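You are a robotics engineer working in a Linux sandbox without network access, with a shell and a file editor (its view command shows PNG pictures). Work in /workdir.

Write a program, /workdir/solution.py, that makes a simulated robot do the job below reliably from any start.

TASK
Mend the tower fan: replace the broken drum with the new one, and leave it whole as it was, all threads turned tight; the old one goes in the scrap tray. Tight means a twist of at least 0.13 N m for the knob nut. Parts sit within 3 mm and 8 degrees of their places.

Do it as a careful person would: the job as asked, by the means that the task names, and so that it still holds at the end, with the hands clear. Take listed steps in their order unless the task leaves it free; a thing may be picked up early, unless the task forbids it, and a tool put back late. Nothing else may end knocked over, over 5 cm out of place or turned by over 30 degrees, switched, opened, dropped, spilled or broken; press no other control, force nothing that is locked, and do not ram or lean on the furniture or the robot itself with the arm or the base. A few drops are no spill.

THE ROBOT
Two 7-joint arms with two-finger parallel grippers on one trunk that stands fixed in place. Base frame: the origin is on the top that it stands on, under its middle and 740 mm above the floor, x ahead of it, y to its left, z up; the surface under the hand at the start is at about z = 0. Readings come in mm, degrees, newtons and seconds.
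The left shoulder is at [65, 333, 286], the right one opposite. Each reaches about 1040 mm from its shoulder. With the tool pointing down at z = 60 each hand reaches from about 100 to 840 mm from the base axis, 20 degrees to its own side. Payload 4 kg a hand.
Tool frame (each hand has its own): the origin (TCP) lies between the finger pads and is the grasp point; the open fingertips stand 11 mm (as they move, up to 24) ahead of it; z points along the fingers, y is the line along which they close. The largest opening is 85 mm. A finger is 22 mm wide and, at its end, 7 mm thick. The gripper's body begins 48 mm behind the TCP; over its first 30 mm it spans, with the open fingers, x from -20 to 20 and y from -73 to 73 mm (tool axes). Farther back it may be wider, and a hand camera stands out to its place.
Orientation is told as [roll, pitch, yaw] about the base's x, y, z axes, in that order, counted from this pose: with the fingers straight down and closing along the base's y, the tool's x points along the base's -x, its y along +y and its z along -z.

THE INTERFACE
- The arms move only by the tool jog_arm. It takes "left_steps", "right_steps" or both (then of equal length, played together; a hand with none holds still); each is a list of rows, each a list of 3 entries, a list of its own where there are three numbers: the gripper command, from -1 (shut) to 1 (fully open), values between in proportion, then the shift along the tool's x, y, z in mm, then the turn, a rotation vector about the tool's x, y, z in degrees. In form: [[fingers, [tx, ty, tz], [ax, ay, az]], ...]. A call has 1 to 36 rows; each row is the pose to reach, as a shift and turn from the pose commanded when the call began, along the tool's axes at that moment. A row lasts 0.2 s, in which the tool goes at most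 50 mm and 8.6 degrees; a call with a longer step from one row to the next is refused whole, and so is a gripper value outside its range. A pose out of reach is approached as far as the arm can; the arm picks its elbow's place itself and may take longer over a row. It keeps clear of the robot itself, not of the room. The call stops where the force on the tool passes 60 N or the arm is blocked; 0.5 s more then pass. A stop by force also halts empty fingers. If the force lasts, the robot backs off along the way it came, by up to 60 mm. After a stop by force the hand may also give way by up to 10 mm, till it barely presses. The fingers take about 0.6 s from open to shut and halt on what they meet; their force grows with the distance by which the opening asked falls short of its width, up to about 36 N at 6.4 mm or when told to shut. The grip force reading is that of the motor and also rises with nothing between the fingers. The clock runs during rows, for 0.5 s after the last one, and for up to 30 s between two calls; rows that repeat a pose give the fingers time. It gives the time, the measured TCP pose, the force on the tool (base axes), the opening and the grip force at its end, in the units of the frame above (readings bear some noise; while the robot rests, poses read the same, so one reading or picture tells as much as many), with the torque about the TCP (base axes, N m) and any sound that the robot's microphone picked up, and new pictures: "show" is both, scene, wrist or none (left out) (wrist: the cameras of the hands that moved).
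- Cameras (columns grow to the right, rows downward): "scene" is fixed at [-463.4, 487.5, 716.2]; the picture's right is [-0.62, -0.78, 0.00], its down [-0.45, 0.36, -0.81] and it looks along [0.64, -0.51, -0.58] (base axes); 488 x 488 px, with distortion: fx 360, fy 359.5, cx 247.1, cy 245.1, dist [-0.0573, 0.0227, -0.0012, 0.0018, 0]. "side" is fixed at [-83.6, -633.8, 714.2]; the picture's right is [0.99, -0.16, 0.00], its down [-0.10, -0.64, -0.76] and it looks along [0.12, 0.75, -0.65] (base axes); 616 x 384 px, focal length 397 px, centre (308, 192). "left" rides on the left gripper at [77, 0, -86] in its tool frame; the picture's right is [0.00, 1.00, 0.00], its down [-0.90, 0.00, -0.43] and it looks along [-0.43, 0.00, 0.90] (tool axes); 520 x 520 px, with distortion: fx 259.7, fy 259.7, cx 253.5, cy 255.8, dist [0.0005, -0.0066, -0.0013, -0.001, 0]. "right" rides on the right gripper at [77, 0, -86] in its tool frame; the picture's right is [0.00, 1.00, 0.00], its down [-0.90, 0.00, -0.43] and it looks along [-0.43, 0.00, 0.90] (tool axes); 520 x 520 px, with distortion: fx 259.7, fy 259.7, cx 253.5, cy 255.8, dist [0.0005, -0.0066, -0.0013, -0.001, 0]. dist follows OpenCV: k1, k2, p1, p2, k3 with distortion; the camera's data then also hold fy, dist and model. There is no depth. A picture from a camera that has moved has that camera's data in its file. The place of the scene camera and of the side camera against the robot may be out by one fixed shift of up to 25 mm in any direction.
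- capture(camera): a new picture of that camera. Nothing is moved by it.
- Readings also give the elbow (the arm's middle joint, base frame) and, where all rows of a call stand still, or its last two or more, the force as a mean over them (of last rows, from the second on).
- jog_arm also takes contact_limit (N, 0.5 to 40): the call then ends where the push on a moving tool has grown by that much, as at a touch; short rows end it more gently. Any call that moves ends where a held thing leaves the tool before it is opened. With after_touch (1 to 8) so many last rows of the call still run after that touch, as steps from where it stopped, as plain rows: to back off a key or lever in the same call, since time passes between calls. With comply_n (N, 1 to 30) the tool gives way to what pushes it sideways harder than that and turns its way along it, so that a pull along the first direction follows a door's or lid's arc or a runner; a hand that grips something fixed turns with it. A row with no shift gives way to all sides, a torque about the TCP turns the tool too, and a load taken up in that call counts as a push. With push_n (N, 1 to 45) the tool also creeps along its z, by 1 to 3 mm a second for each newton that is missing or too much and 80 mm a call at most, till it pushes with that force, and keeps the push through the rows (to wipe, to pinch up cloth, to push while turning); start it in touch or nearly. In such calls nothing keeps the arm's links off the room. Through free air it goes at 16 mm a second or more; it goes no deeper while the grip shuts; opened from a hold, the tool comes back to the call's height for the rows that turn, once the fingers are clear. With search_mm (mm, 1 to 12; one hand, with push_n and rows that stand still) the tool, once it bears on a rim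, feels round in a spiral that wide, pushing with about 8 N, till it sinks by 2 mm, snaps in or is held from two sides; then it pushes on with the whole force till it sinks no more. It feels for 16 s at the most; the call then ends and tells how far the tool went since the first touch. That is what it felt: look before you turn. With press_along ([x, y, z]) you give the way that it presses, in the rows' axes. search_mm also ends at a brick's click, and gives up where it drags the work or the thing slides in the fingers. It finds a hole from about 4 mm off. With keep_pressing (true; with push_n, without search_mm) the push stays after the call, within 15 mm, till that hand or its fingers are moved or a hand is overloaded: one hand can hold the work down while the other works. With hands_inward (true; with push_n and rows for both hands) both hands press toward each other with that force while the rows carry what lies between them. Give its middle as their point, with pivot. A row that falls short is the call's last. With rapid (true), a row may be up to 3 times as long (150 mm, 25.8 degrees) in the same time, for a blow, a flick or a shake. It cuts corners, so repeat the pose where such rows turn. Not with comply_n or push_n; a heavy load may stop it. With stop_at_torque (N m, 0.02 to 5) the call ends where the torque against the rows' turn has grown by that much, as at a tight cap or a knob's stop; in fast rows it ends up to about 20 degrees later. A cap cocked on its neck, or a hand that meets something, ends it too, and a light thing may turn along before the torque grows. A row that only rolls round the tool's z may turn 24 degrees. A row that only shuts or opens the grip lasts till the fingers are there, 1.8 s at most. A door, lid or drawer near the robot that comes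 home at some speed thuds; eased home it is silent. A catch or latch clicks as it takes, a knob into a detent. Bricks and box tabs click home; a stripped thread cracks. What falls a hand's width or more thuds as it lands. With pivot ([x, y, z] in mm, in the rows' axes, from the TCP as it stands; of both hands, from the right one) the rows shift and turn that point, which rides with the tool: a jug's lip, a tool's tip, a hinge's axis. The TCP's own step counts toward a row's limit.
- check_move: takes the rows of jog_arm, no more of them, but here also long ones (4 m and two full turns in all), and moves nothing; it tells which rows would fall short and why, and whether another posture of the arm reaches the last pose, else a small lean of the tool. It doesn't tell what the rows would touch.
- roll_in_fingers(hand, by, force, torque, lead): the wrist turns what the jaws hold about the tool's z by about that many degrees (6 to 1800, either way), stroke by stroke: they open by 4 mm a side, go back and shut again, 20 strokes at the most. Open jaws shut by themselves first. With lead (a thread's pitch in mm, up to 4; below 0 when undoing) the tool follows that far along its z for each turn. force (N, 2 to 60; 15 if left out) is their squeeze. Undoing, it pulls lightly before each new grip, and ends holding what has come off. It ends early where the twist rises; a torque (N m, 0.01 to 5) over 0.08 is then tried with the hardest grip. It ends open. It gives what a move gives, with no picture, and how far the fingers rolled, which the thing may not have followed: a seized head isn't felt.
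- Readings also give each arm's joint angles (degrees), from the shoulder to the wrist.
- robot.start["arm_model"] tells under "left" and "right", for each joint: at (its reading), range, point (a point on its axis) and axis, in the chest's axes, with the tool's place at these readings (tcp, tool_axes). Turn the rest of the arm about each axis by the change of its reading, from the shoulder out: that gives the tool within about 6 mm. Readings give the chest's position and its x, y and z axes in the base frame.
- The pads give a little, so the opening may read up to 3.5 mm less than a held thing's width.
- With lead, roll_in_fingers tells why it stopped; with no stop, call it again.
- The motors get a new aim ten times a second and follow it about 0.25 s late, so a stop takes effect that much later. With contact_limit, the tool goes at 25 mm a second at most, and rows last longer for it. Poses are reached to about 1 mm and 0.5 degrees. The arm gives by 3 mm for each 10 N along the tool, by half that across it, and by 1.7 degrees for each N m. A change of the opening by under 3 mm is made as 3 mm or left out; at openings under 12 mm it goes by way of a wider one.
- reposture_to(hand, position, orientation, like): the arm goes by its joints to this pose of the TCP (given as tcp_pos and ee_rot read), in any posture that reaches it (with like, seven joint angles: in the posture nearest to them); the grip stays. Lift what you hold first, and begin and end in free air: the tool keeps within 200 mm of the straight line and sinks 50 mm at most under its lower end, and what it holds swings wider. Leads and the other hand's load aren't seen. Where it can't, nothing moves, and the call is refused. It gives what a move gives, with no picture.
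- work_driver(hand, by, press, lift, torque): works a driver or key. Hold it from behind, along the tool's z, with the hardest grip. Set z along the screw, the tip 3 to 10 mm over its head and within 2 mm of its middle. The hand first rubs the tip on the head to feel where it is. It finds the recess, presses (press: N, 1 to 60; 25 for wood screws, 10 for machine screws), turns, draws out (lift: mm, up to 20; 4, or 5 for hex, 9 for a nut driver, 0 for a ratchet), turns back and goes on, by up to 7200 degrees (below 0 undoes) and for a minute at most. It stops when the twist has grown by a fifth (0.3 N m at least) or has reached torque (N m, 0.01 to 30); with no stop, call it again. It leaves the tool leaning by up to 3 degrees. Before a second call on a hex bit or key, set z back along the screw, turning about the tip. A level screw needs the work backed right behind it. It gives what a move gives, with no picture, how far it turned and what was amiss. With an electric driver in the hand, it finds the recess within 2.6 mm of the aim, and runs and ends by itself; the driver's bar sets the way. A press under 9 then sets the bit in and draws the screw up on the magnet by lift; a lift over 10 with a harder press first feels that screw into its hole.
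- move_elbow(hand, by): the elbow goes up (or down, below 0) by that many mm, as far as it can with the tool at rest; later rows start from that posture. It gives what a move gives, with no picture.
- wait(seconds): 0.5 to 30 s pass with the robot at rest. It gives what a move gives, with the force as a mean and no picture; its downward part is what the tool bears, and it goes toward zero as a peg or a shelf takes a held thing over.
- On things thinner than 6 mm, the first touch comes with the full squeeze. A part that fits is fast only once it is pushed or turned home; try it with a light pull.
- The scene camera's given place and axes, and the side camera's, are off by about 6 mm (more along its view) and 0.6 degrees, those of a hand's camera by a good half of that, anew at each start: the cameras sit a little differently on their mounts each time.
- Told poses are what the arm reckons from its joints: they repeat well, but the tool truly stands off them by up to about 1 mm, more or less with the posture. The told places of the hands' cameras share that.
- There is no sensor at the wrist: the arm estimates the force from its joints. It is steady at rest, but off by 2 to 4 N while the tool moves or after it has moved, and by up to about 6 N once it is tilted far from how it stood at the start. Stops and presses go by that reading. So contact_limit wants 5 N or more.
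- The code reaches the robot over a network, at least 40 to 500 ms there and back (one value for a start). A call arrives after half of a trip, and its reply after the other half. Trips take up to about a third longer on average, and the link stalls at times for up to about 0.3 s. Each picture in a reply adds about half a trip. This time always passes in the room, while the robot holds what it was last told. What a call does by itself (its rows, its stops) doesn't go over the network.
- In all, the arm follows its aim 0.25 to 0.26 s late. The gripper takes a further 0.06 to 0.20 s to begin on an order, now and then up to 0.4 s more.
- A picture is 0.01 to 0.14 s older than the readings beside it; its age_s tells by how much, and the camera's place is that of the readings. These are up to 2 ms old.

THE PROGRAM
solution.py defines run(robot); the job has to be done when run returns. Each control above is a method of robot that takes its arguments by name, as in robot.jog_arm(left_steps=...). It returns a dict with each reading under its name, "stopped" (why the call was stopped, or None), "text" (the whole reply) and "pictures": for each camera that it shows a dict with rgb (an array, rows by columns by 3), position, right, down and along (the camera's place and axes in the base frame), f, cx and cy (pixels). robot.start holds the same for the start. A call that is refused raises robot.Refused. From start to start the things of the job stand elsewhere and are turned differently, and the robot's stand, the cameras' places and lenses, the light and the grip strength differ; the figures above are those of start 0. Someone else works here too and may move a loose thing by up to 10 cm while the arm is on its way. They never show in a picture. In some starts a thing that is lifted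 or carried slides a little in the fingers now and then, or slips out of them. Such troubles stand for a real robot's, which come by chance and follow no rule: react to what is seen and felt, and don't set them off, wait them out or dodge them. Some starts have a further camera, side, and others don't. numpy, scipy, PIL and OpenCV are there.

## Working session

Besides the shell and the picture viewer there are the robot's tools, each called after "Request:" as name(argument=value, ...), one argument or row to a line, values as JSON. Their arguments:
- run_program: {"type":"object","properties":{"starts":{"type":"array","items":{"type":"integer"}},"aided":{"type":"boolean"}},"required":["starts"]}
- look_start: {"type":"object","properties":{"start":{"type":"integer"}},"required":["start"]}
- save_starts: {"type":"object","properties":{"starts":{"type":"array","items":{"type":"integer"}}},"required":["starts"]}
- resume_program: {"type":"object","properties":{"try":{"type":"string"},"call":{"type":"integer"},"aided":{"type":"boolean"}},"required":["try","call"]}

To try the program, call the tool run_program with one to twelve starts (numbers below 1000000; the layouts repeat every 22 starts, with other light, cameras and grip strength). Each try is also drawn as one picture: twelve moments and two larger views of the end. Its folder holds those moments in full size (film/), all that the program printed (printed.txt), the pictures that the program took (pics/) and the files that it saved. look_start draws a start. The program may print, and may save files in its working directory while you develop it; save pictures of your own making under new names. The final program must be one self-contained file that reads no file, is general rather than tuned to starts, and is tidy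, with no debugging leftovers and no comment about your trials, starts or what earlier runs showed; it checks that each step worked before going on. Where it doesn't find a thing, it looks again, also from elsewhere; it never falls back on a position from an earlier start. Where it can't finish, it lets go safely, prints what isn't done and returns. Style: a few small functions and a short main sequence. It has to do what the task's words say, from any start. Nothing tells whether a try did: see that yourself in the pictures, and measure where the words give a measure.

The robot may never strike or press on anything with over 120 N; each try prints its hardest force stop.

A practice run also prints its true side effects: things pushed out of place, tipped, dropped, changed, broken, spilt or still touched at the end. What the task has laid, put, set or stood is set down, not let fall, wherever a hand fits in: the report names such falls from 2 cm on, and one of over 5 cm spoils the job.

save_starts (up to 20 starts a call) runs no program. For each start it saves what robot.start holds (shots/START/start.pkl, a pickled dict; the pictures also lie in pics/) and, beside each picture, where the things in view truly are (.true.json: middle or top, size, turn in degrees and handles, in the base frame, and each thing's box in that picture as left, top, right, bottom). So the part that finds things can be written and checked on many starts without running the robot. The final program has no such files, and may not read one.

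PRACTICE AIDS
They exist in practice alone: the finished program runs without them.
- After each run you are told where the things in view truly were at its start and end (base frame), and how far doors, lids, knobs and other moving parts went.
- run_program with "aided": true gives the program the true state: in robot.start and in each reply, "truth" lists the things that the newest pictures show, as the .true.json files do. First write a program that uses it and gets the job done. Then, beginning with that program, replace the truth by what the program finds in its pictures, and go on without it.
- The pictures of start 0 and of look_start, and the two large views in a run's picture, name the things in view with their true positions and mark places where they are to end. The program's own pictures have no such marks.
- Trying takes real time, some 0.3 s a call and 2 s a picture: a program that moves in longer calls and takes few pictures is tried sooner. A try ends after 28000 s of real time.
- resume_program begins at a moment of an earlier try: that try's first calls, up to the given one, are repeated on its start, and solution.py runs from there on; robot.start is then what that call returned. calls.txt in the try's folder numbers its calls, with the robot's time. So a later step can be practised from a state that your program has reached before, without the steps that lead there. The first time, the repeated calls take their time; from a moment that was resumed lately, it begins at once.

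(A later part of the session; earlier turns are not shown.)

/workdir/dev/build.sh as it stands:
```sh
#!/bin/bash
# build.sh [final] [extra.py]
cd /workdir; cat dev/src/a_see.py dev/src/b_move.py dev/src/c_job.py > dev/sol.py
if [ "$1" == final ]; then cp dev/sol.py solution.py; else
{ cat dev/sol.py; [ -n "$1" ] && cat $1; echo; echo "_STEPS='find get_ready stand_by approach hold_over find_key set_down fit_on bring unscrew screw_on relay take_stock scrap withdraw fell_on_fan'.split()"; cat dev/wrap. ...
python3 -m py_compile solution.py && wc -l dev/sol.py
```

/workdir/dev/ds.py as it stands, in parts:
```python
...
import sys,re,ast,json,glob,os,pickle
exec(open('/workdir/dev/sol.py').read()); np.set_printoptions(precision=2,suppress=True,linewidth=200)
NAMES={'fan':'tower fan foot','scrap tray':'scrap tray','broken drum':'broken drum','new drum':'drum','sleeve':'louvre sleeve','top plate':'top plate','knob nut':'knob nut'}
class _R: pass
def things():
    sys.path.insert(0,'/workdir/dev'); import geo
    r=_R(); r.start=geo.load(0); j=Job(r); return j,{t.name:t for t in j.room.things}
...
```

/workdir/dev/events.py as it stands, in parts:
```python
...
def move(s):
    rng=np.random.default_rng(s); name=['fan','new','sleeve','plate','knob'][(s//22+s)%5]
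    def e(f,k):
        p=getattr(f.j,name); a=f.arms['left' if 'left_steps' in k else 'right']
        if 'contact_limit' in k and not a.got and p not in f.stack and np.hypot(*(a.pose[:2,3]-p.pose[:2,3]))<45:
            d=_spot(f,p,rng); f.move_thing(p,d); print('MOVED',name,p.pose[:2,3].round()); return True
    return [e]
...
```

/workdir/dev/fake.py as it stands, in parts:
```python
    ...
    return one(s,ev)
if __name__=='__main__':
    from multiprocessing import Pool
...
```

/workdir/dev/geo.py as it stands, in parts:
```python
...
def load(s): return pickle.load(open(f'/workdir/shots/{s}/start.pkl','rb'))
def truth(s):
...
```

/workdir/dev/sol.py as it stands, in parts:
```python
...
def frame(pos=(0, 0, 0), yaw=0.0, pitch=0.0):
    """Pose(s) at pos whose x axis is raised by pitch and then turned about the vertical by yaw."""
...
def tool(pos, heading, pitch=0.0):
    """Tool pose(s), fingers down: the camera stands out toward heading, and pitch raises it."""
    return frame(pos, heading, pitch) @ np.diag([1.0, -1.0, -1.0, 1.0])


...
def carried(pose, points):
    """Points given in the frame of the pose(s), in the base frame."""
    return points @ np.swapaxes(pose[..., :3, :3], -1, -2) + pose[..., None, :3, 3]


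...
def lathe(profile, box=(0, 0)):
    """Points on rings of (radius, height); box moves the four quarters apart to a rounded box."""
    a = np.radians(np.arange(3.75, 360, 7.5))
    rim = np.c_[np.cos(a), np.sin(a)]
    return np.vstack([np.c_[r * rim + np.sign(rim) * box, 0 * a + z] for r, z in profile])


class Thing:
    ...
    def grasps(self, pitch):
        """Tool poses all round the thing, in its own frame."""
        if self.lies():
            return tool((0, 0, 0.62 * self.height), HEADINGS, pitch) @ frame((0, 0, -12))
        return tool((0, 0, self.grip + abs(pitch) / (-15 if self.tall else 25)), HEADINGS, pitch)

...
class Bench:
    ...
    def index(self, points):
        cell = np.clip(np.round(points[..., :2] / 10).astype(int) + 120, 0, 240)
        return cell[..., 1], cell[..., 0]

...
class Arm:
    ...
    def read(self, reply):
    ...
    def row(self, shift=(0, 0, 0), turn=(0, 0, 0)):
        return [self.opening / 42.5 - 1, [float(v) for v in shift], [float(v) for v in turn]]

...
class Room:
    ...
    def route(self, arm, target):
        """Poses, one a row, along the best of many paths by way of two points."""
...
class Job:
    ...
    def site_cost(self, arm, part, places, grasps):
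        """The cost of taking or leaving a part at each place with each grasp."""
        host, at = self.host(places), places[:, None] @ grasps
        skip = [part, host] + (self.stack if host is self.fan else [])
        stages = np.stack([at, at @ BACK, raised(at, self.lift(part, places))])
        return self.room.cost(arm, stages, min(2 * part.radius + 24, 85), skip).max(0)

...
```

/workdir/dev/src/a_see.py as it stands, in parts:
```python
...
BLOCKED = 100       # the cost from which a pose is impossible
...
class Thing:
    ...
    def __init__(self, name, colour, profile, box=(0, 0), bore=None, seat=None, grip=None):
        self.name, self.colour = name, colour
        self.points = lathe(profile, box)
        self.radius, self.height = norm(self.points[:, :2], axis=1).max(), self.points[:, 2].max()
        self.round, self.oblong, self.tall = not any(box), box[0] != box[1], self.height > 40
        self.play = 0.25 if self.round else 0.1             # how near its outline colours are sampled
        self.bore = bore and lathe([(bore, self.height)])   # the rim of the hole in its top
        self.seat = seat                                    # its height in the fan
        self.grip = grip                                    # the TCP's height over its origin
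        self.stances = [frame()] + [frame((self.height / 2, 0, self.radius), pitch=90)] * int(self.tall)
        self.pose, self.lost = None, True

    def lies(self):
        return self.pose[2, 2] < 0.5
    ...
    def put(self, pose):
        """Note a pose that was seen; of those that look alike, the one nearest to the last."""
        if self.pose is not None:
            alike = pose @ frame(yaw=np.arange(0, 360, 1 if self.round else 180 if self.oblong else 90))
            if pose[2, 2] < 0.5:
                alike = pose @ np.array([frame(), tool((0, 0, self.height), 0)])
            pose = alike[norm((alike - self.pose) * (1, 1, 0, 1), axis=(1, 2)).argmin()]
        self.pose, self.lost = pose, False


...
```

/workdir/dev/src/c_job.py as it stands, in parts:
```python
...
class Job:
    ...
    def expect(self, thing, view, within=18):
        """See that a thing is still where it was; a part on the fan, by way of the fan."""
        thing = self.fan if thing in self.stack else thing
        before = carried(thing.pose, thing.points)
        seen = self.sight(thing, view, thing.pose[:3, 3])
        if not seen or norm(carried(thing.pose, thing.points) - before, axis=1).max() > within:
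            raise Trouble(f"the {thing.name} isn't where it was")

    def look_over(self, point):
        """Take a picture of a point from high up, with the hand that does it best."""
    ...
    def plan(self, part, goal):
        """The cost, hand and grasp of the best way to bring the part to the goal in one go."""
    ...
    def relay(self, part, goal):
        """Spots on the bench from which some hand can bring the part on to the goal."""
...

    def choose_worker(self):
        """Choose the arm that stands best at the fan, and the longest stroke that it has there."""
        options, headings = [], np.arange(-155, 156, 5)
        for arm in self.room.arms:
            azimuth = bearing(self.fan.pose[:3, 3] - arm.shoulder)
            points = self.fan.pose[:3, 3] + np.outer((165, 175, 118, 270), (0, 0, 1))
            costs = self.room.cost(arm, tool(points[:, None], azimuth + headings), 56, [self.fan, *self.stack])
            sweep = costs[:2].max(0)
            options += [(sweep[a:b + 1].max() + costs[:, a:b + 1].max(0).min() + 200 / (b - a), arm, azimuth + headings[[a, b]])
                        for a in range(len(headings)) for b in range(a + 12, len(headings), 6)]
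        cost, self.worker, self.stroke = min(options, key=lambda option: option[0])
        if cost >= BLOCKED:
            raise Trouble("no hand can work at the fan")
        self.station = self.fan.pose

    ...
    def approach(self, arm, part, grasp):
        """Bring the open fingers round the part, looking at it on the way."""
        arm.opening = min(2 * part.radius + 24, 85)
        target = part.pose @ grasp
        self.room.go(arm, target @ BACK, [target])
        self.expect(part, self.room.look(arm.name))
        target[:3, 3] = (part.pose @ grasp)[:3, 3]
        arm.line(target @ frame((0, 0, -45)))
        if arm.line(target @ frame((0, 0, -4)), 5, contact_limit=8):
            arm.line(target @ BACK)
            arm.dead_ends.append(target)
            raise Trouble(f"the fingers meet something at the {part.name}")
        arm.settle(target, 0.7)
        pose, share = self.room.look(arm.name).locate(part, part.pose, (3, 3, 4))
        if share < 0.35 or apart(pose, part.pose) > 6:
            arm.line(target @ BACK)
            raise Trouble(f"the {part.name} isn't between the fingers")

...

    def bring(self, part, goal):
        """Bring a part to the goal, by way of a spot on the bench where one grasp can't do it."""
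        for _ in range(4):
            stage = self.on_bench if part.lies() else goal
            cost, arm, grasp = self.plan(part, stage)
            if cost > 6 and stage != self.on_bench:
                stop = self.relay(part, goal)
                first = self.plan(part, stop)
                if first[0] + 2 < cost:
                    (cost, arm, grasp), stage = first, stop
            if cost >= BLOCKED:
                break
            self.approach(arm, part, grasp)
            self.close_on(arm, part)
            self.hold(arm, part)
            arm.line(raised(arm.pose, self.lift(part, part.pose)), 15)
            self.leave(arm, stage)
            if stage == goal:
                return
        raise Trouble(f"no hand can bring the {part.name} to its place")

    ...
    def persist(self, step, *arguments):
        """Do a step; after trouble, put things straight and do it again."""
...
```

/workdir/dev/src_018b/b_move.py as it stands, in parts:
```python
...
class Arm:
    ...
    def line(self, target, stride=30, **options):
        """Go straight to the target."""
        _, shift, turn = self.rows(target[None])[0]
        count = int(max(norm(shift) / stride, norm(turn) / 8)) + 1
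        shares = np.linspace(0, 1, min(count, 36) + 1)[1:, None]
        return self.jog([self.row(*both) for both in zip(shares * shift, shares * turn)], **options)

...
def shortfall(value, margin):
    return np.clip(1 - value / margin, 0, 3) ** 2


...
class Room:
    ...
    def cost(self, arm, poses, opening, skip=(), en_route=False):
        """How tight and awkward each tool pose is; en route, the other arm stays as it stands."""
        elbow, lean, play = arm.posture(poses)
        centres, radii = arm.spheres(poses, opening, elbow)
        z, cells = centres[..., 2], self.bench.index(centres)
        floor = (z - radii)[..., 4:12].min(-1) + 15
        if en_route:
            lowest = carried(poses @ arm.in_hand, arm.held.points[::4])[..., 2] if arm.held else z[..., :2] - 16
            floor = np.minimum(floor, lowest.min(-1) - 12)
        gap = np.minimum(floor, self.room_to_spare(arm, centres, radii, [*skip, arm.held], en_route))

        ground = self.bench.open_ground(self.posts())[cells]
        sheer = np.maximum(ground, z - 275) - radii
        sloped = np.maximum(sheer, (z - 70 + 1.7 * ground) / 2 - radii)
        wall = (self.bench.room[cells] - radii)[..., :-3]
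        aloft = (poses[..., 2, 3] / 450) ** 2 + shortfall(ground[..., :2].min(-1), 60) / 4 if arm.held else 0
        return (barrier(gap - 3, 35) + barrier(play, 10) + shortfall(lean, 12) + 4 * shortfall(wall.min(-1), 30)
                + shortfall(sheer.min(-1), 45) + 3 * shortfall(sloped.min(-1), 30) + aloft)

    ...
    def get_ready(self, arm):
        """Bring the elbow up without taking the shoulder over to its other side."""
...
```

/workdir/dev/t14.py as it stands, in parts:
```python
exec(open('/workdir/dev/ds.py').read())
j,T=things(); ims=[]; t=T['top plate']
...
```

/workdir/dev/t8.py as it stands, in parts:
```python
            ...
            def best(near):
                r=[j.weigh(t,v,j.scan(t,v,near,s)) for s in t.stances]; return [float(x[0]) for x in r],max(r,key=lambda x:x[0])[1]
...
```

```bash
cd /workdir && cp -r dev/src dev/src_022 && dev/build.sh && cat > dev/t15.py <<'EOF'
# offline: how often can a lying drum be picked?
import sys,time; sys.path.insert(0,'/workdir/dev'); exec(open('/workdir/dev/ds.py').read().split('def things')[0]); import geo
def world(s):
    r=_R(); r.start=geo.load(s); T=geo.truth(s); j=Job(r)
    P=lambda n:frame((*T[n]['centre'][:2],0),T[n]['yaw']-90)
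    j.fan.pose=P('tower fan foot'); j.new.pose=P('drum'); j.tray.pose=P('scrap tray')@frame(yaw=90)
    for t in (j.fan,j.new,j.tray): t.lost=False
    j.stack=[]; j.room.things=[j.fan,j.new,j.tray]
    b=j.room.bench; b.bare=np.zeros_like(b.bare)|(b.room>0)
    for n,t in T.items():
        if 'leaflet' in n or 'carton' in n:
            l=carried(inv(frame((*t['centre'][:2],0),t['yaw'])),b.cells.reshape(-1,3).astype(float)).reshape(b.cells.shape)
            b.bare&=~(abs(l[...,:2])<np.array(t['size'][:2])/2+20).all(-1)
    return j,T
def samples(j,rng,n):
    out=[]; A=[t.pose[:3,3].copy() for t in (j.fan,j.new,j.tray)]; b=j.room.bench
    while len(out)<n:
        a,c=A[0],A[rng.integers(1,3)]; p=a+(c-a)*rng.random()+np.r_[rng.normal(0,60,2),0]
        pose=frame(p,rng.uniform(0,360))@j.new.stances[1]; pts=carried(pose,lathe([(20.8,z) for z in (0,30,60,90)]))
        posts=j.room.posts([j.new,j.fan,j.tray])
        if (norm(pts[:,None,:2]-posts[:,:2],axis=2)<posts[:,2]).any() or not b.bare[b.index(pts)].all(): continue
        if any((abs(carried(inv(t.pose),pts)[:,:2])<h).all(1).any() for t,h in ((j.fan,(48,48)),(j.tray,(75,60)))): continue
        out.append(pose)
    return out
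if __name__=='__main__':
    res=[]
    for s in range(22):
        j,T=world(s); rng=np.random.default_rng(s)
        for pose in samples(j,rng,5):
            j.new.pose=pose; row=[]
            for flip in (np.eye(4),tool((0,0,90),0)):
                j.new.pose=pose@flip; best=[]
                for pitch in (30,45,60,75,90,105,120,135):
                    c=[]
                    for arm in j.room.arms:
                        g=np.concatenate([j.new.grasps(pitch),j.new.grasps(-pitch)]); g=g[abs((j.new.pose@g)[:,2,1])<.05]
                        c.append(j.site_cost(arm,j.new,j.new.pose[None],g).min())
                    best.append(min(c))
                row.append(best)
            res.append(row)
    res=np.array(res); np.save('/tmp/res.npy',res)
    print('feasible by pitch',(res<100).mean((0,1)))
    print('one end 45..90',(res[:,0,1:5].min(1)<100).mean(),'45..60',(res[:,0,1:3].min(1)<100).mean())
    print('both ends 45..90',(res[:,:,1:5].min((1,2))<100).mean(),'45..60',(res[:,:,1:3].min((1,2))<100).mean(),'any',(res.min((1,2))<100).mean())
    print(np.percentile(res.min((1,2)),[25,50,75,90]))
EOF
time python3 dev/t15.py
```

```text
1169 dev/sol.py
feasible by pitch [0.09 0.27 0.39 0.49 0.59 0.53 0.42 0.28]
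one end 45..90 0.6909090909090909 45..60 0.43636363636363634
both ends 45..90 0.7636363636363637 45..60 0.6545454545454545 any 0.7818181818181819
[  0.05   0.47   3.99 118.94]
real	0m16.560s
user	0m16.369s
sys	0m0.289s
```

```bash
cd /workdir && cat > dev/t16.py <<'EOF'
exec(open('/workdir/dev/t15.py').read().split("if __name__")[0])
res=np.load('/tmp/res.npy'); k=0
for s in range(22):
    j,T=world(s); rng=np.random.default_rng(s)
    for pose in samples(j,rng,5):
        k+=1
        if res[k-1].min()<100: continue
        pts=carried(pose,lathe([(20.8,z) for z in (0,30,60,90)])); posts=j.room.posts([j.new,j.fan,j.tray]); mid=pts.mean(0)
        d={'mast':(norm(pts[:,None,:2]-posts[:4,:2],axis=2)-posts[:4,2]).min(),'base':(norm(pts[:,None,:2]-posts[4:,:2],axis=2)-posts[4:,2]).min()}
        for t,h in ((j.fan,(48,48)),(j.tray,(75,60))): d[t.name]=norm(np.maximum(abs(carried(inv(t.pose),pts)[:,:2])-h,0),axis=1).min()
        print(s,mid[:2].round(),'%.0f'%res[k-1].min(),{a:round(b) for a,b in d.items() if b<110})
EOF
python3 dev/t16.py
```

```text
0 [223. 145.] 112 {'fan': 9}
1 [207.   3.] 113 {'mast': 83, 'fan': 15, 'scrap tray': 90}
2 [146. 173.] 116 {'base': 82, 'fan': 0}
3 [ 289. -279.] 121 {'fan': 10, 'scrap tray': 18}
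3 [ 143. -323.] 108 {'base': 9, 'fan': 54}
4 [ 174. -286.] 110 {'base': 24, 'fan': 8, 'scrap tray': 9}
6 [-57. -84.] 124 {'mast': 3, 'fan': 106}
6 [ 77. -80.] 121 {'mast': 5, 'fan': 2, 'scrap tray': 101}
7 [  58. -616.] 105 {'scrap tray': 3}
9 [130. 165.] 115 {'mast': 103, 'base': 84, 'fan': 3, 'scrap tray': 42}
9 [184. 148.] 108 {'fan': 20, 'scrap tray': 76}
10 [ -57. -489.] 129 {'base': 105, 'scrap tray': 13}
12 [139. 153.] 121 {'base': 96, 'fan': 16}
12 [188. -31.] 107 {'mast': 64, 'scrap tray': 13}
13 [ 338. -596.] 129 {'scrap tray': 16}
13 [ 158. -315.] 119 {'base': 25, 'fan': 89}
15 [243. 153.] 121 {'fan': 1}
16 [303. -83.] 129 {'fan': 65, 'scrap tray': 7}
16 [295. 135.] 105 {'fan': 9}
17 [205. 164.] 121 {'fan': 11}
19 [184.  63.] 114 {'mast': 71, 'fan': 21, 'scrap tray': 37}
19 [ 34. 191.] 121 {'mast': 94, 'base': 46, 'fan': 5}
20 [ 81. -55.] 112 {'mast': 4, 'scrap tray': 59}
21 [149. 117.] 120 {'mast': 77, 'fan': 27}
```

```bash
cd /workdir && ls runs | tail -10; for s in 0 1 2 3 6 7 11; do echo == $s; grep -E "= sight new drum|= plan" runs/022_start$s/log.txt | tail -2 | cut -c1-200; done; W=260 dev/lg 022 7 22
```

```text
020_start55
021_start55
022_start0
022_start1
022_start11
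022_start2
022_start3
022_start6
022_start7
022_start8
== 0
  68.8 #43 = plan new drum cost inf None None cpu 0.1
  68.8 #43 = plan new drum cost inf None None cpu 0.1
== 1
  62.8 #41 = plan new drum cost 132.7 left [12.0, -0.0, 55.8] y180.0 t90.0 cpu 0.5
  62.8 #41 = plan new drum cost 132.7 left [12.0, -0.0, 55.8] y180.0 t90.0 cpu 0.3
== 2
  79.1 #55 = plan new drum cost inf None None cpu 0.1
  79.1 #55 = plan new drum cost inf None None cpu 0.1
== 3
  43.0 #33 = plan new drum cost inf None None cpu 0.1
  43.0 #33 = plan new drum cost inf None None cpu 0.1
== 6
  87.2 #47 = plan new drum cost inf None None cpu 0.1
  87.2 #47 = plan new drum cost inf None None cpu 0.1
== 7
 157.3 #107 = plan new drum cost 7.4 left [11.6, -0.0, 58.9] y180.0 t75.0 cpu 1.2
 163.4 #110 = sight new drum True [226.7, -170.1, 20.8] y128.0 t90.0 TRUE [256.0, -206.0] z-8.0 y37.0 t90 cpu 0.1
== 11
  36.7 #28 = plan new drum cost inf None None cpu 0.1
  36.7 #28 = plan new drum cost inf None None cpu 0.1
 157.3 #107 = plan new drum cost 7.4 left [11.6,-0,58.9] y180.0 t75.0
 157.3 #107 > approach left new drum 
 157.3 #107 = route left 8 rows to [-69,600,100,17,-15] cost [0,0,1.6] z [257,162,100]
 163.4 #109 jog_ l 8 ([104.6,5.8,220.1],[0,-15,2]) -> [272.9,-231.1,99.5] [0.2,-15.1,128.1] F [0.2,-0.6,-0.9] Tz -0.14 w 65.9 
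 163.4 #110 fit [('new drum','[226.7,-170.1,20.8] y128.0 t90.0',0.95)] dz5.5
 163.4 #110 = sight new drum True [226.7,-170.1,20.8] y128.0 t90.0 TRUE [256,-206] z-8.0 y37.0 t90
 165.3 #111 jog_ l 1 ([0.4,-1.1,24.8],[0,0,0]) -> [270.2,-225.3,74.3] [0.1,-15.1,128.1] F [-1.2,0.7,-0.3] Tz -0.22 w 65.9 
 168.2 #112 jog_ l 8 {'contact_limit': 8} ([-0.1,0.1,40],[0,0,0]) -> [263.4,-216.7,37.3] [0.1,-15.1,128.1] F [0.4,1.8,-0.4] Tz -0.28 w 65.9 
 169.0 #113 jog_ l 1 ([0.4,0.1,4.4],[0,0,0]) -> [262.8,-216.3,32.5] [0.1,-15.1,128.1] F [-0.8,0.8,0.7] Tz -0.25 w 65.9 
 169.0 #114 fit [('new drum','[227.4,-170.2,21.1] y128.0 t90.0',0.88)] dz4.7
 170.9 #115 jog_ l 1 ([0,0,0],[0,0,0]) -> [263.2,-217,33.3] [-0.3,-15.2,128] F [0,0.1,1.1] Tz -0.24 w 41.9 
 170.9 #116 fit [('new drum','[227,-171.1,20.6] y128.0 t90.0',0.73)] dz5.5
 170.9 #116 = hold new drum [227,-171.1,20.8] y117.1 t90.0 inhand [-53.1,0.5,27.4] y-178.9 t74.8 TRUE [256,-208] z-8.0 y38.0 t90
 172.6 #117 jog_ l 4 ([-12.8,-0,-48.8],[0,-0,0]) -> [262.4,-217.6,83.5] [-0.3,-15.1,128] F [0.1,1,-2] Tz -0.11 w 41.9 
 172.6 #117 > hold_over left on_bench
 172.6 #117 = route left 18 rows to [-64,437,108,-36,75] cost [0.2,0.2,0.3,0.3,0.7,0.2] z [130,187,258,233,171,108]
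 172.6 #117 = route left 17 rows to [-64,437,108,-36,75] cost [0.1,0.2,0.2,0.3,0.2,0.2] z [143,204,215,226,200,108]
 178.0 #118 move l 0 {'by': 250} -> [263,-217.3,83.1] [-0.3,-15.1,128] F [-0.4,2.5,-2.3] Tz -0.09 w 41.9 ['left hand out of reach,approached as far as the arm can: row 1']
 178.0 #118 = route left 16 rows to [-64,437,108,-36,75] cost [0.7,0.1,0.2,1.3,0.2,0.2] z [103,162,208,224,188,108]
 178.0 #118 = route left 16 rows to [-64,437,108,-36,75] cost [0.4,0.4,0.3,0.7,0.2,0.2] z [112,198,209,219,188,108]
 178.0 #118 ! TROUBLE in hold_over the left hand finds no way
 178.0 #118 END real 242
```

```bash
cd /workdir && grep -h "drop \|stood" runs/022_start*/printed.txt | cut -c1-160; ls runs/022_start7/pics | tail -8; python3 - <<'EOF'
import json,glob
for f in ['runs/022_start7/truth_110.json']:
    for t in json.load(open(f)):
        if 'drum' in t['name'] or 'sleeve' in t['name']: print(t)
EOF
cat dev/events.py
```

```text
drop [ 25. 180.  76.] -> [-6.0, 230.0, 21.0] tilt 90 est [ -9. 232.  21.]
drop [ 279. -199.   60.] -> [270.0, -261.0, 21.0] tilt 90 est [ 266. -260.   21.]
drop [208. 104.  50.] -> [213.0, 132.0, 45.0] tilt 0 est [213. 132.  45.]
drop [157.   5.  61.] -> [117.0, 59.0, 21.0] tilt 90 est [117.  59.  21.]
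drop [  89. -101.  127.] -> [150.0, -131.0, 21.0] tilt 90 est [ 151. -129.   21.]
drop [  87. -172.   82.] -> [56.0, -230.0, 21.0] tilt 90 est [  50. -231.   21.]
drop [ 252. -121.   70.] -> [272.0, -73.0, 21.0] tilt 90 est [272. -73.  21.]
stood up
drop [ 243. -263.   54.] -> [237.0, -230.0, 45.0] tilt 0 est [ 236. -233.   45.]
drop [ 216. -147.   96.] -> [256.0, -206.0, 21.0] tilt 90 est [ 253. -206.   21.]
drop [165.  54.  74.] -> [198.0, 123.0, 21.0] tilt 90 est [200. 119.  21.]
stood up
drop [200. 245.  50.] -> [218.0, 255.0, 45.0] tilt 0 est [211. 253.  45.]
drop [180. 130.  55.] -> [184.0, 135.0, 45.0] tilt 0 est [178. 136.  45.]
drop [195. 202.  50.] -> [200.0, 200.0, 45.0] tilt 0 est [194. 200.  45.]
129_left.json
129_left.png
133_left.json
133_left.png
137_left.json
137_left.png
139_left.json
139_left.png
{'name': 'drum', 'centre': [256.0, -206.0, 21.0], 'size': [42.0, 42.0, 90.0], 'yaw': 37.0, 'tilt': 90, 'foot_top_z': [-8.0, 50.0]}
{'name': 'louvre sleeve', 'centre': [119.0, -187.0, 75.0], 'size': [58.0, 58.0, 106.0], 'yaw': -62.0, 'tilt': 0, 'foot_top_z': [22.0, 128.0]}
# disturbances for the fake world; each generator gives callbacks e(f,k) -> True when done
import numpy as np
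def _spot(f,p,rng):
    j=f.j; inv=np.linalg.inv
    for _ in range(300):
        a=rng.uniform(0,6.28); d=np.r_[np.cos(a),np.sin(a),0]*rng.uniform(40,100); q=p.pose[:2,3]+d[:2]
        posts=j.room.posts([p]+(f.stack if p is j.fan else []))
        if (np.hypot(*(posts[:,:2]-q).T)-posts[:,2]).min()<p.radius+8: continue
        if any((abs((inv(P)@np.r_[q,0,1])[:2])<sz[:2]/2+p.radius+8).all() for P,sz in f.boxes): continue
        import cv2
        if cv2.pointPolygonTest(cv2.boxPoints(f.rect),tuple(map(float,q)),True)<p.radius+20: continue
        return d
    return np.zeros(3)
def move(s):
    rng=np.random.default_rng(s); name=['fan','new','sleeve','plate','knob'][(s//22+s)%5]
    def e(f,k):
        p=getattr(f.j,name); a=f.arms['left' if 'left_steps' in k else 'right']
        if 'contact_limit' in k and not a.got and p not in f.stack and np.hypot(*(a.pose[:2,3]-p.pose[:2,3]))<45:
            d=_spot(f,p,rng); f.move_thing(p,d); print('MOVED',name,p.pose[:2,3].round()); return True
    return [e]
def turned(s):
    rng=np.random.default_rng(s)
    def e(f,k):
        p=f.j.sleeve
        if f.j.new in f.stack and p not in f.stack:
            y=rng.uniform(-180,180); f.move_thing(p,np.zeros(3),y); print('TURNED',round(y)); return True
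    return [e]
def slip(s):
    rng=np.random.default_rng(s); name=['new','sleeve','old','plate','sleeve','knob','new'][(s//22+s)%7]; st={'n':int(rng.integers(0,5))+(3*(s%2) if name=='sleeve' else 0)}
    def e(f,k):
        j=f.j; p=getattr(j,name); a=f.arms['left' if 'left_steps' in k else 'right']
        if a.got is p and p not in f.stack and np.hypot(*(p.pose[:2,3]-j.fan.pose[:2,3]))>10:
            st['n']-=1
            if st['n']<0:
                a.got=a.held=None; a.width=0; p.pose[2,3]=0; d=_spot(f,p,rng); y=rng.uniform(0,360) if p.tall else 0; c,s_=np.cos(np.radians(y)),np.sin(np.radians(y))
                if p.tall:
                    M=np.eye(4); M[:2,:2]=[[c,-s_],[s_,c]]; M[:3,3]=p.pose[:3,3]+d; p.pose=M@p.stances[1]
                    if (p.pose[:2,2]@d[:2])<0: M[:2,:2]*=-1; p.pose=M@p.stances[1]
                else: p.pose[:3,3]+=d
                print('DROPPED',name,p.pose[:2,3].round()); f.dropped=True; return True
    return [e]
```

```bash
cd /workdir && python3 - <<'EOF'
import cv2,numpy as np
ims=[]
for f in ['runs/022_start7/pics/133_left.png','runs/022_start7/pics/137_left.png','runs/022_start7/pics/139_left.png']:
    im=cv2.imread(f); ims.append(np.uint8(255*(im/255.)**.7))
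cv2.imwrite('pics/m.png',np.hstack(ims))
EOF
```

```text
(no output)
```

View /workdir/pics/m.png

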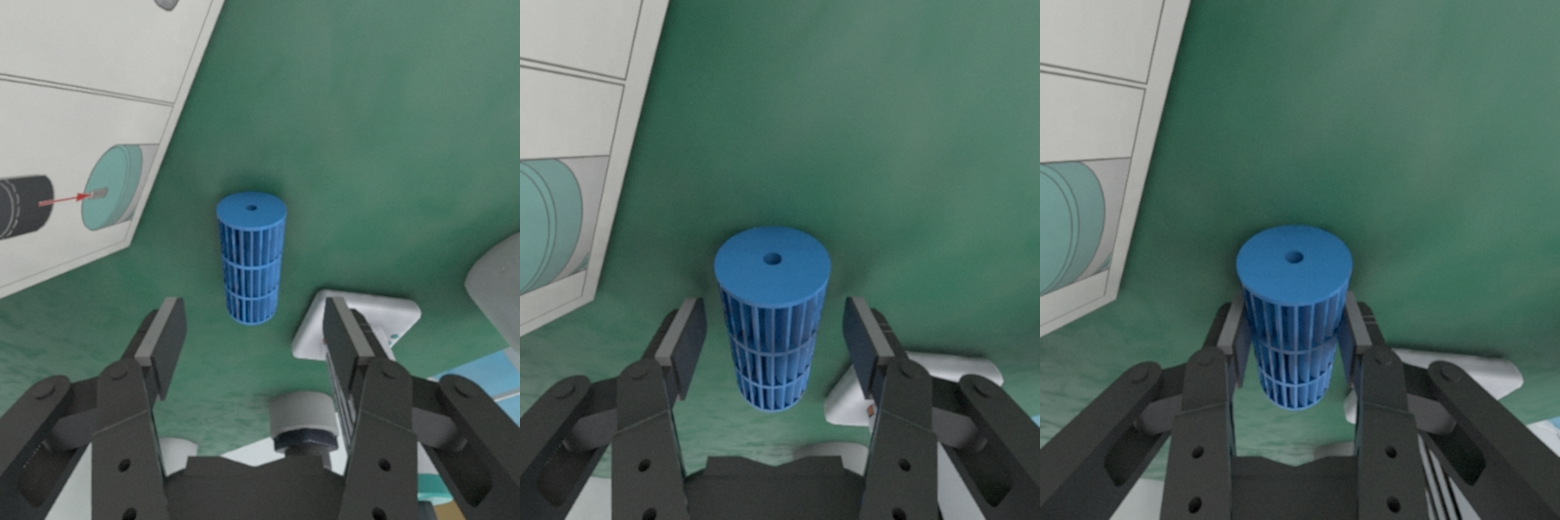

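```bash
cd /workdir && grep -nE "= plan|TROUBLE|= route|STOP the force|STOP.*60" runs/019_start65/log.txt | awk -F: '$1>0' | tail -32 | cut -c1-190; grep -h "= plan" runs/019_start*/log.txt | grep -o "cost [0-9.inf]*" | awk '{print $2}' | sort -n | awk '{a[NR]=$1} END{print a[int(NR*.5)],a[int(NR*.75)],a[int(NR*.9)],a[NR-5],a[NR]}'
```

```text
322: 358.6 #218 = route right 14 rows to [-60.0, 450.0, 390.0, -90.0, 0.0] cost [0.1, 0.0, 0.0, 0.0, 0.0] z [401, 413, 406, 398, 390] cpu 0.8
325: 367.7 #221 = route left 12 rows to [-82.0, 480.0, 292.0, 72.0, 25.0] cost [0.0, 0.0, 0.0, 0.0] z [223, 246, 269, 292] cpu 1.1
332: 371.9 #224 = route left 2 rows to [-79.0, 466.0, 313.0, 69.0, 25.0] cost [0.0] z [313] cpu 0.8
338: 374.7 #227 = plan broken drum cost 11.9 left [11.6, -0.0, 58.9] y180.0 t75.0 cpu 2.0
340: 374.7 #227 = route left 13 rows to [-63.0, 638.0, 100.0, -31.0, -15.0] cost [0.0, 0.0, 0.0, 0.0, 4.1] z [288, 216, 163, 119, 100] cpu 0.8
348: 384.5 #233 ! TROUBLE in approach the fingers meet something at the broken drum
352: 386.1 #234 = route left 12 rows to [-60.0, 576.0, 341.0, -30.0, 0.0] cost [0.0, 0.0, 0.0, 0.0] z [207, 273, 313, 341] cpu 0.9
358: 391.1 #237 = plan broken drum cost 13.9 right [10.4, -0.0, 61.8] y180.0 t60.0 cpu 2.8
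360: 391.1 #237 = route right 21 rows to [13.0, 293.0, 92.0, -107.0, -30.0] cost [0.0, 0.0, 0.0, 0.1, 1.2, 1.5, 4.1] z [417, 421, 375, 326, 272, 191, 92] cpu 0.9
365: 401.5 #241    jog_ r 1  ([0.2, 1.2, 25.5], [-0.0, 0.0, 0.0]) -> [342.3, -260.0, 89.5] [-1.7, -29.4, 86.1] F [-2.4, 1.4, 5.7] Tz -0.15 w 65.2 q [-28, 28, -14, 137, -50, 30, -32] STOP sto
366: 402.5 #242    jog_ r 13 {'contact_limit': 8} ([-1.3, 1.7, 63.7], [-2.0, -1.0, 0.0]) -> [341.6, -260.4, 90.5] [-1.2, -29.4, 86.2] F [0.1, -0.6, 4.0] Tz -0.1 w 65.5 q [-28, 28, -14, 137, 
368: 403.2 #243 ! TROUBLE in approach the fingers meet something at the broken drum
372: 405.8 #244 = route left 1 rows to [-60.0, 572.0, 341.0, -30.0, 0.0] cost [0.0] z [341] cpu 1.2
379: 409.9 #248 = plan broken drum cost 23.3 right [11.6, -0.0, 58.9] y180.0 t75.0 cpu 2.6
382: 409.9 #248 = route left 6 rows to [-50.0, 540.0, 390.0, 0.0, 0.0] cost [0.0, 0.0] z [365, 390] cpu 0.9
384: 416.5 #250 = route right 5 rows to [17.0, 299.0, 100.0, -111.0, -15.0] cost [0.3, 3.0] z [160, 100] cpu 1.4
389: 421.1 #254    jog_ r 1  ([-1.9, 2.3, 25.0], [0.0, 0.0, 0.0]) -> [344.3, -238.7, 89.8] [0.0, -15.1, 86.0] F [0.7, 0.0, 0.8] Tz 0.12 w 65.5 q [0, 22, -2, 135, -35, 26, -64] STOP stopped i
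390: 422.4 #255    jog_ r 12 {'contact_limit': 8} ([-0.7, -0.0, 55.6], [0.0, 0.0, 0.0]) -> [344.3, -237.8, 87.8] [-1.2, -15.0, 86.0] F [-1.1, -1.6, 3.5] Tz -0.07 w 65.5 q [0, 22, -3, 136, -3
392: 423.4 #256 ! TROUBLE in approach the fingers meet something at the broken drum
397: 425.0 #257 = route right 11 rows to [-20.0, 380.0, 390.0, -90.0, 0.0] cost [1.1, 0.0, 0.0, 0.1] z [270, 336, 366, 390] cpu 0.9
399: 429.4 #259 = route left 4 rows to [-60.0, 572.0, 341.0, -0.0, 0.0] cost [0.0, 0.0] z [378, 341] cpu 1.1
405: 431.9 #262 = plan broken drum cost 30.5 left [11.6, -0.0, 58.9] y180.0 t75.0 cpu 2.4
407: 431.9 #262 = route left 9 rows to [-63.0, 640.0, 100.0, -30.0, -15.0] cost [0.0, 0.0, 4.9] z [243, 141, 100] cpu 0.9
413: 441.0 #267    jog_ l 11 {'contact_limit': 8} ([-2.3, 1.3, 53.5], [-2.0, -1.0, 0.0]) -> [346.1, -243.4, 87.3] [-3.1, -13.5, 86.7] F [-2.8, 2.8, 2.4] Tz 0.12 w 65.2 q [68, 67, 1, 34, 8, 9
415: 441.7 #268 ! TROUBLE in approach the fingers meet something at the broken drum
420: 445.5 #269 = route right 4 rows to [-40.0, 380.0, 390.0, -90.0, 0.0] cost [0.1, 0.1] z [390, 390] cpu 0.9
422: 449.0 #271 = route left 7 rows to [-60.0, 577.0, 341.0, -30.0, 0.0] cost [0.7, 0.0, 0.0] z [179, 250, 341] cpu 0.9
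429: 455.5 #275 = plan broken drum cost 32.3 right [8.5, -0.0, 64.3] y180.0 t45.0 cpu 3.8
431: 455.5 #275 = route right 15 rows to [9.0, 287.0, 79.0, -104.0, -45.0] cost [0.4, 1.9, 2.4, 0.4, 16.9] z [344, 292, 230, 165, 79] cpu 1.0
432: 464.8 #277    jog_ r 15  ([-217.9, 193.5, 311.1], [-14.0, -43.0, -34.0]) -> [333.4, -275.6, 95.0] [-1.2, -42.5, 88.4] F [-0.3, -1.8, 5.6] Tz -0.1 w 65.5 q [-34, 35, -4, 134, -52, 47, -1
433: 464.8 #277 ! TROUBLE in approach the right hand was held up: stopped in row 15 (right hand): the force on the tool passed its limit at 60 N (the readings are from after the stop); the c
437: 466.6 #278 = route right 10 rows to [-10.0, 380.0, 390.0, -90.0, 0.0] cost [3.0, 0.2, 0.0, 0.1] z [227, 322, 380, 390] cpu 0.9
1.0 1.9 13.9 139.0 406.5
```

```bash
cd /workdir && python3 - <<'EOF'
import re,glob
for f in sorted(glob.glob('runs/019_start*/log.txt')):
    c=[]
    for l in open(f):
        m=re.search(r'= route.*cost \[(.*?)\]',l)
        if m: v=[float(x) for x in m[1].split(',')]; c.append((max(v),v[-1]))
    print(f[5:17],sorted(round(x[0],1) for x in c)[-5:],sorted(round(x[1],1) for x in c)[-3:])
EOF
```

```text
019_start44/ [2.2, 2.4, 2.5, 2.7, 3.1] [2.4, 2.5, 2.7]
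019_start47/ [2.2, 2.3, 2.6, 2.7, 4.2] [2.6, 2.7, 4.2]
019_start50/ [1.4, 1.9, 2.2, 2.5, 2.7] [2.2, 2.5, 2.7]
019_start52/ [1.3, 2.0, 2.3, 2.6, 2.7] [2.3, 2.6, 2.7]
019_start54/ [1.9, 2.2, 2.5, 2.7, 4.1] [2.5, 2.7, 3.1]
019_start55/ [1.2, 2.0, 2.3, 2.6, 2.8] [2.3, 2.6, 2.8]
019_start57/ [1.9, 2.2, 2.5, 2.6, 2.7] [2.5, 2.6, 2.7]
019_start59/ [1.9, 2.2, 2.5, 2.7, 6.4] [2.2, 2.5, 2.7]
019_start60/ [1.7, 1.9, 2.2, 2.5, 2.7] [2.2, 2.5, 2.7]
019_start61/ [2.1, 2.3, 2.7, 2.7, 4.0] [2.7, 2.7, 4.0]
019_start64/ [1.7, 1.9, 2.2, 2.5, 2.7] [2.2, 2.5, 2.7]
019_start65/ [3.0, 4.1, 4.1, 4.9, 16.9] [4.1, 4.9, 16.9]
```

```bash
cd /workdir && python3 - <<'EOF'
import re
p='dev/src/a_see.py'; s=open(p).read()
s=s.replace('''        self.pose, self.lost = None, True

    def lies(self):''','''        self.flip = tool((0, 0, self.height), 0)            # end for end
        self.pose, self.lost = None, True

    def lies(self):''')
s=s.replace("alike = pose @ np.array([frame(), tool((0, 0, self.height), 0)])","alike = np.array([pose, pose @ self.flip])")
open(p,'w').write(s)
p='dev/src/b_move.py'; s=open(p).read()
s=s.replace('''        sloped = np.maximum(sheer, (z - 70 + 1.7 * ground) / 2 - radii)
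''','''        sloped = np.maximum(sheer, (z - 70 + 1.7 * ground) / 2 - radii).min(-1)
''')
s=s.replace("+ shortfall(sheer.min(-1), 45) + 3 * shortfall(sloped.min(-1), 30) + aloft)","+ shortfall(sheer.min(-1), 45) + 3 * shortfall(sloped, 30) + BLOCKED * (sloped < -25) + aloft)")
open(p,'w').write(s)
p='dev/src/c_job.py'; s=open(p).read()
s=s.replace('''        arm.line(target @ frame((0, 0, -45)))
        if arm.line(target @ frame((0, 0, -4)), 5, contact_limit=8):
''','''        if any(arm.line(target @ frame((0, 0, -back)), 5, contact_limit=8) for back in (45, 4)):
''')
s=s.replace('''    def bring(self, part, goal):
        """Bring a part to the goal, by way of a spot on the bench where one grasp can't do it."""
        for _ in range(4):
            stage = self.on_bench if part.lies() else goal
            cost, arm, grasp = self.plan(part, stage)
            if cost > 6 and stage != self.on_bench:
                stop = self.relay(part, goal)
                first = self.plan(part, stop)
                if first[0] + 2 < cost:
                    (cost, arm, grasp), stage = first, stop
            if cost >= BLOCKED:
                break
            self.approach(arm, part, grasp)
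''','''    def bring(self, part, goal):
        """Bring a part to the goal, by way of a spot on the bench where one grasp can't do it."""
        for _ in range(4):
            cost, arm, grasp, stage = self.next_stage(part, goal)
            if cost >= BLOCKED:
                self.expect(part, self.look_over(part.pose[:3, 3]))
                break
            self.approach(arm, part, grasp)
''')
s=s.replace('''    def choose_worker(self):''','''    def next_stage(self, part, goal):
        """The cost, hand, grasp and goal of the part's next move. One that lies is stood up first."""
        stage = self.on_bench if part.lies() else goal
        best = *self.plan(part, stage), stage
        if best[0] > 6 and stage != self.on_bench:
            stop = self.relay(part, goal)
            other = *self.plan(part, stop), stop
        elif best[0] > 6 and part.lies() and part is not self.sleeve:       # a drum stands on either end
            part.pose = part.pose @ part.flip
            other = *self.plan(part, stage), stage
            part.pose = part.pose if other[0] + 2 < best[0] else part.pose @ part.flip
        else:
            return best
        return other if other[0] + 2 < best[0] else best

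    def choose_worker(self):''')
open(p,'w').write(s)
EOF
cat > dev/x_lie.py <<'EOF'


def run(robot):
    f = robot._r; T = f.j; rng = f.rng
    job = Job(robot)
    for arm in job.room.arms: job.room.get_ready(arm)
    job.choose_worker = lambda: None; job.station = frame(); job.worker = job.room.arms[0]; job.calibrate = lambda: None
    job.persist(job.take_stock, job.room.first_views)
    part = job.new
    while True:
        a, c = T.fan.pose[:3, 3], [T.new, T.tray][rng.integers(2)].pose[:3, 3]; p = a + (c - a) * rng.random() + np.r_[rng.normal(0, 60, 2), 0]; p[2] = 0
        pose = frame(p, rng.uniform(0, 360)) @ part.stances[1]; pts = carried(pose, lathe([(20.8 + 22, z) for z in (-10, 30, 60, 100)]))
        posts = T.room.posts()[:6]
        if (norm(pts[:, None, :2] - posts[:, :2], axis=2) < posts[:, 2]).any(): continue
        if any((abs(carried(inv(P), pts)[:, :2]) < h).all(1).any() for P, h in [(T.fan.pose, (48, 48)), (T.tray.pose, (75, 60))] + [(P, z[:2] / 2) for P, z in f.boxes]): continue
        if cv2.pointPolygonTest(cv2.boxPoints(f.rect), tuple(map(float, p[:2])), True) > 60: break
    T.new.pose = pose; part.pose = frame(p + np.r_[rng.normal(0, 30, 2), 70]); part.lost = True; print(p[:2].round())
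    try:
        job.persist(job.take_stock); job.persist(job.bring, part, job.on_bench)
    except Trouble as e: print("gave up")
    print("STOOD" if abs(T.new.pose[2, 2]) > .99 and not any(a.got for a in f.arms.values()) else "LIES")
EOF
dev/build.sh dev/x_lie.py && time dev/fk $(seq 0 43) | sed 's/FAIL//' | cut -c1-330
```

```text
1179 dev/sol.py
0  t42 cpu16 lifts 1 {'play': (12, '#0')} [ 93. 185.] | STOOD | 
1  t36 cpu14 lifts 1 {'play': (20, '#0')} [230. 208.] | STOOD | 
2  t29 cpu12 lifts 1 {} [198. 252.] | STOOD | 
3  t33 cpu11 lifts 1 {} [  63. -133.] | STOOD | 
4  t20 cpu15 lifts 0 {} [ 370. -328.] | Trouble: no hand can bring the new drum to its place | Trouble: no hand can bring the new drum to its place | Trouble: no hand can bring the new drum to its place | Trouble: no hand can bring the new drum to its place | Trouble: no hand can bring the new drum to its place | Trouble: no han
5  t36 cpu14 lifts 1 {'fall': (25, '#35')} [151.  33.] | STOOD | 
6  t39 cpu12 lifts 1 {'edge': (-39, '#0'), 'play': (15, '#2')} [  35. -177.] | STOOD | 
7  t57 cpu19 lifts 2 {'play': (15, '#27')} [ 173. -353.] | Trouble: the left hand finds no way | STOOD | 
8  t32 cpu12 lifts 1 {} [193. 100.] | STOOD | 
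9  t45 cpu10 lifts 1 {'edge': (-77, '#19')} [143. -90.] | STOOD | 
10  t33 cpu10 lifts 1 {'fall': (25, '#35')} [ 309. -108.] | STOOD | 
11  t31 cpu10 lifts 1 {} [ 192. -280.] | STOOD | 
12  t27 cpu10 lifts 1 {} [273.  26.] | STOOD | 
13  t59 cpu18 lifts 2 {'fall': (25, '#61')} [ 203. -209.] | Trouble: the left hand finds no way | Trouble: the left hand finds no way | STOOD | 
14  t16 cpu11 lifts 0 {'edge': (-29, '#6')} [ 233. -277.] | Trouble: no hand can bring the new drum to its place | Trouble: no hand can bring the new drum to its place | Trouble: no hand can bring the new drum to its place | Trouble: no hand can bring the new drum to its place | Trouble: no hand can bring the new drum to its pla
15  t50 cpu21 lifts 2 {'play': (20, '#0'), 'leaflet': (15, '#41'), 'fall': (25, '#58')} [ 60. 143.] | Trouble: the right hand finds no way | Trouble: the right hand finds no way | Trouble: the right hand finds no way | STOOD | 
16  t15 cpu10 lifts 0 {'play': (21, '#0')} [150. 169.] | Trouble: no hand can bring the new drum to its place | Trouble: no hand can bring the new drum to its place | Trouble: no hand can bring the new drum to its place | Trouble: no hand can bring the new drum to its place | Trouble: no hand can bring the new drum to its place 
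17  t16 cpu12 lifts 0 {'play': (11, '#0')} [167. 191.] | Trouble: no hand can bring the new drum to its place | Trouble: no hand can bring the new drum to its place | Trouble: no hand can bring the new drum to its place | Trouble: no hand can bring the new drum to its place | Trouble: no hand can bring the new drum to its place 
18  t28 cpu10 lifts 1 {} [ 211. -107.] | STOOD | 
19  t40 cpu11 lifts 1 {'leaflet': (8, '#25')} [253. 147.] | STOOD | 
20  t39 cpu13 lifts 1 {'leaflet': (5, '#29'), 'fall': (25, '#35')} [156.  38.] | STOOD | 
21  t27 cpu9 lifts 1 {} [207.  88.] | STOOD | 
22  t43 cpu10 lifts 1 {'play': (12, '#0')} [131. -69.] | STOOD | 
23  t30 cpu10 lifts 1 {'play': (20, '#0')} [193. -68.] | STOOD | 
24  t29 cpu9 lifts 1 {'fall': (25, '#31')} [247. 230.] | STOOD | 
25  t29 cpu10 lifts 1 {} [ -27. -144.] | STOOD | 
26  t39 cpu12 lifts 1 {'leaflet': (15, '#27')} [ 387. -234.] | STOOD | 
27  t34 cpu13 lifts 1 {'fall': (25, '#35')} [245. -51.] | STOOD | 
28  t28 cpu13 lifts 0 {'edge': (-39, '#0'), 'play': (15, '#2')} [ -94. -232.] | Trouble: no hand can bring the new drum to its place | Trouble: no hand can bring the new drum to its place | Trouble: no hand can bring the new drum to its place | Trouble: no hand can bring the new drum to its place | Trouble: no hand can bring the
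29  t44 cpu11 lifts 1 {'leaflet': (4, '#25')} [ 262. -434.] | STOOD | 
30  t14 cpu21 lifts 0 {} [106.  92.] | Trouble: the right hand finds no way | Trouble: the right hand finds no way | Trouble: the right hand finds no way | Trouble: the right hand finds no way | Trouble: no hand can bring the new drum to its place | Trouble: no hand can bring the new drum to its place | gave up | LIES | 
31  t55 cpu16 lifts 2 {} [168. 169.] | Trouble: the right hand finds no way | STOOD | 
32  t33 cpu12 lifts 1 {} [ 310. -410.] | STOOD | 
33  t15 cpu13 lifts 0 {} [ -50. -146.] | Trouble: no hand can bring the new drum to its place | Trouble: no hand can bring the new drum to its place | Trouble: no hand can bring the new drum to its place | Trouble: no hand can bring the new drum to its place | Trouble: no hand can bring the new drum to its place | Trouble: no ha
34  t26 cpu10 lifts 1 {} [166. 113.] | STOOD | 
35  t14 cpu11 lifts 0 {} [ 288. -345.] | Trouble: no hand can bring the new drum to its place | Trouble: no hand can bring the new drum to its place | Trouble: no hand can bring the new drum to its place | Trouble: no hand can bring the new drum to its place | Trouble: no hand can bring the new drum to its place | Trouble: no ha
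36  t38 cpu9 lifts 1 {'edge': (-29, '#6'), 'leaflet': (15, '#27')} [ 249. -289.] | STOOD | 
37  t32 cpu9 lifts 1 {'play': (20, '#0')} [100. 185.] | STOOD | 
38  t15 cpu11 lifts 0 {'play': (21, '#0')} [161. 190.] | Trouble: no hand can bring the new drum to its place | Trouble: no hand can bring the new drum to its place | Trouble: no hand can bring the new drum to its place | Trouble: no hand can bring the new drum to its place | Trouble: no hand can bring the new drum to its place 
39  t48 cpu16 lifts 2 {'play': (11, '#0')} [ 74. 145.] | Trouble: the right hand finds no way | STOOD | 
40  t34 cpu10 lifts 1 {'fall': (25, '#33')} [159. -46.] | STOOD | 
41  t32 cpu12 lifts 1 {} [202.  57.] | STOOD | 
42  t50 cpu12 lifts 1 {'edge': (-237, '#23'), 'leaflet': (23, '#41')} [155.  -9.] | STOOD | 
43  t35 cpu10 lifts 1 {} [227. 138.] | STOOD | 
real	4m40.075s
user	8m54.982s
sys	0m8.618s
```

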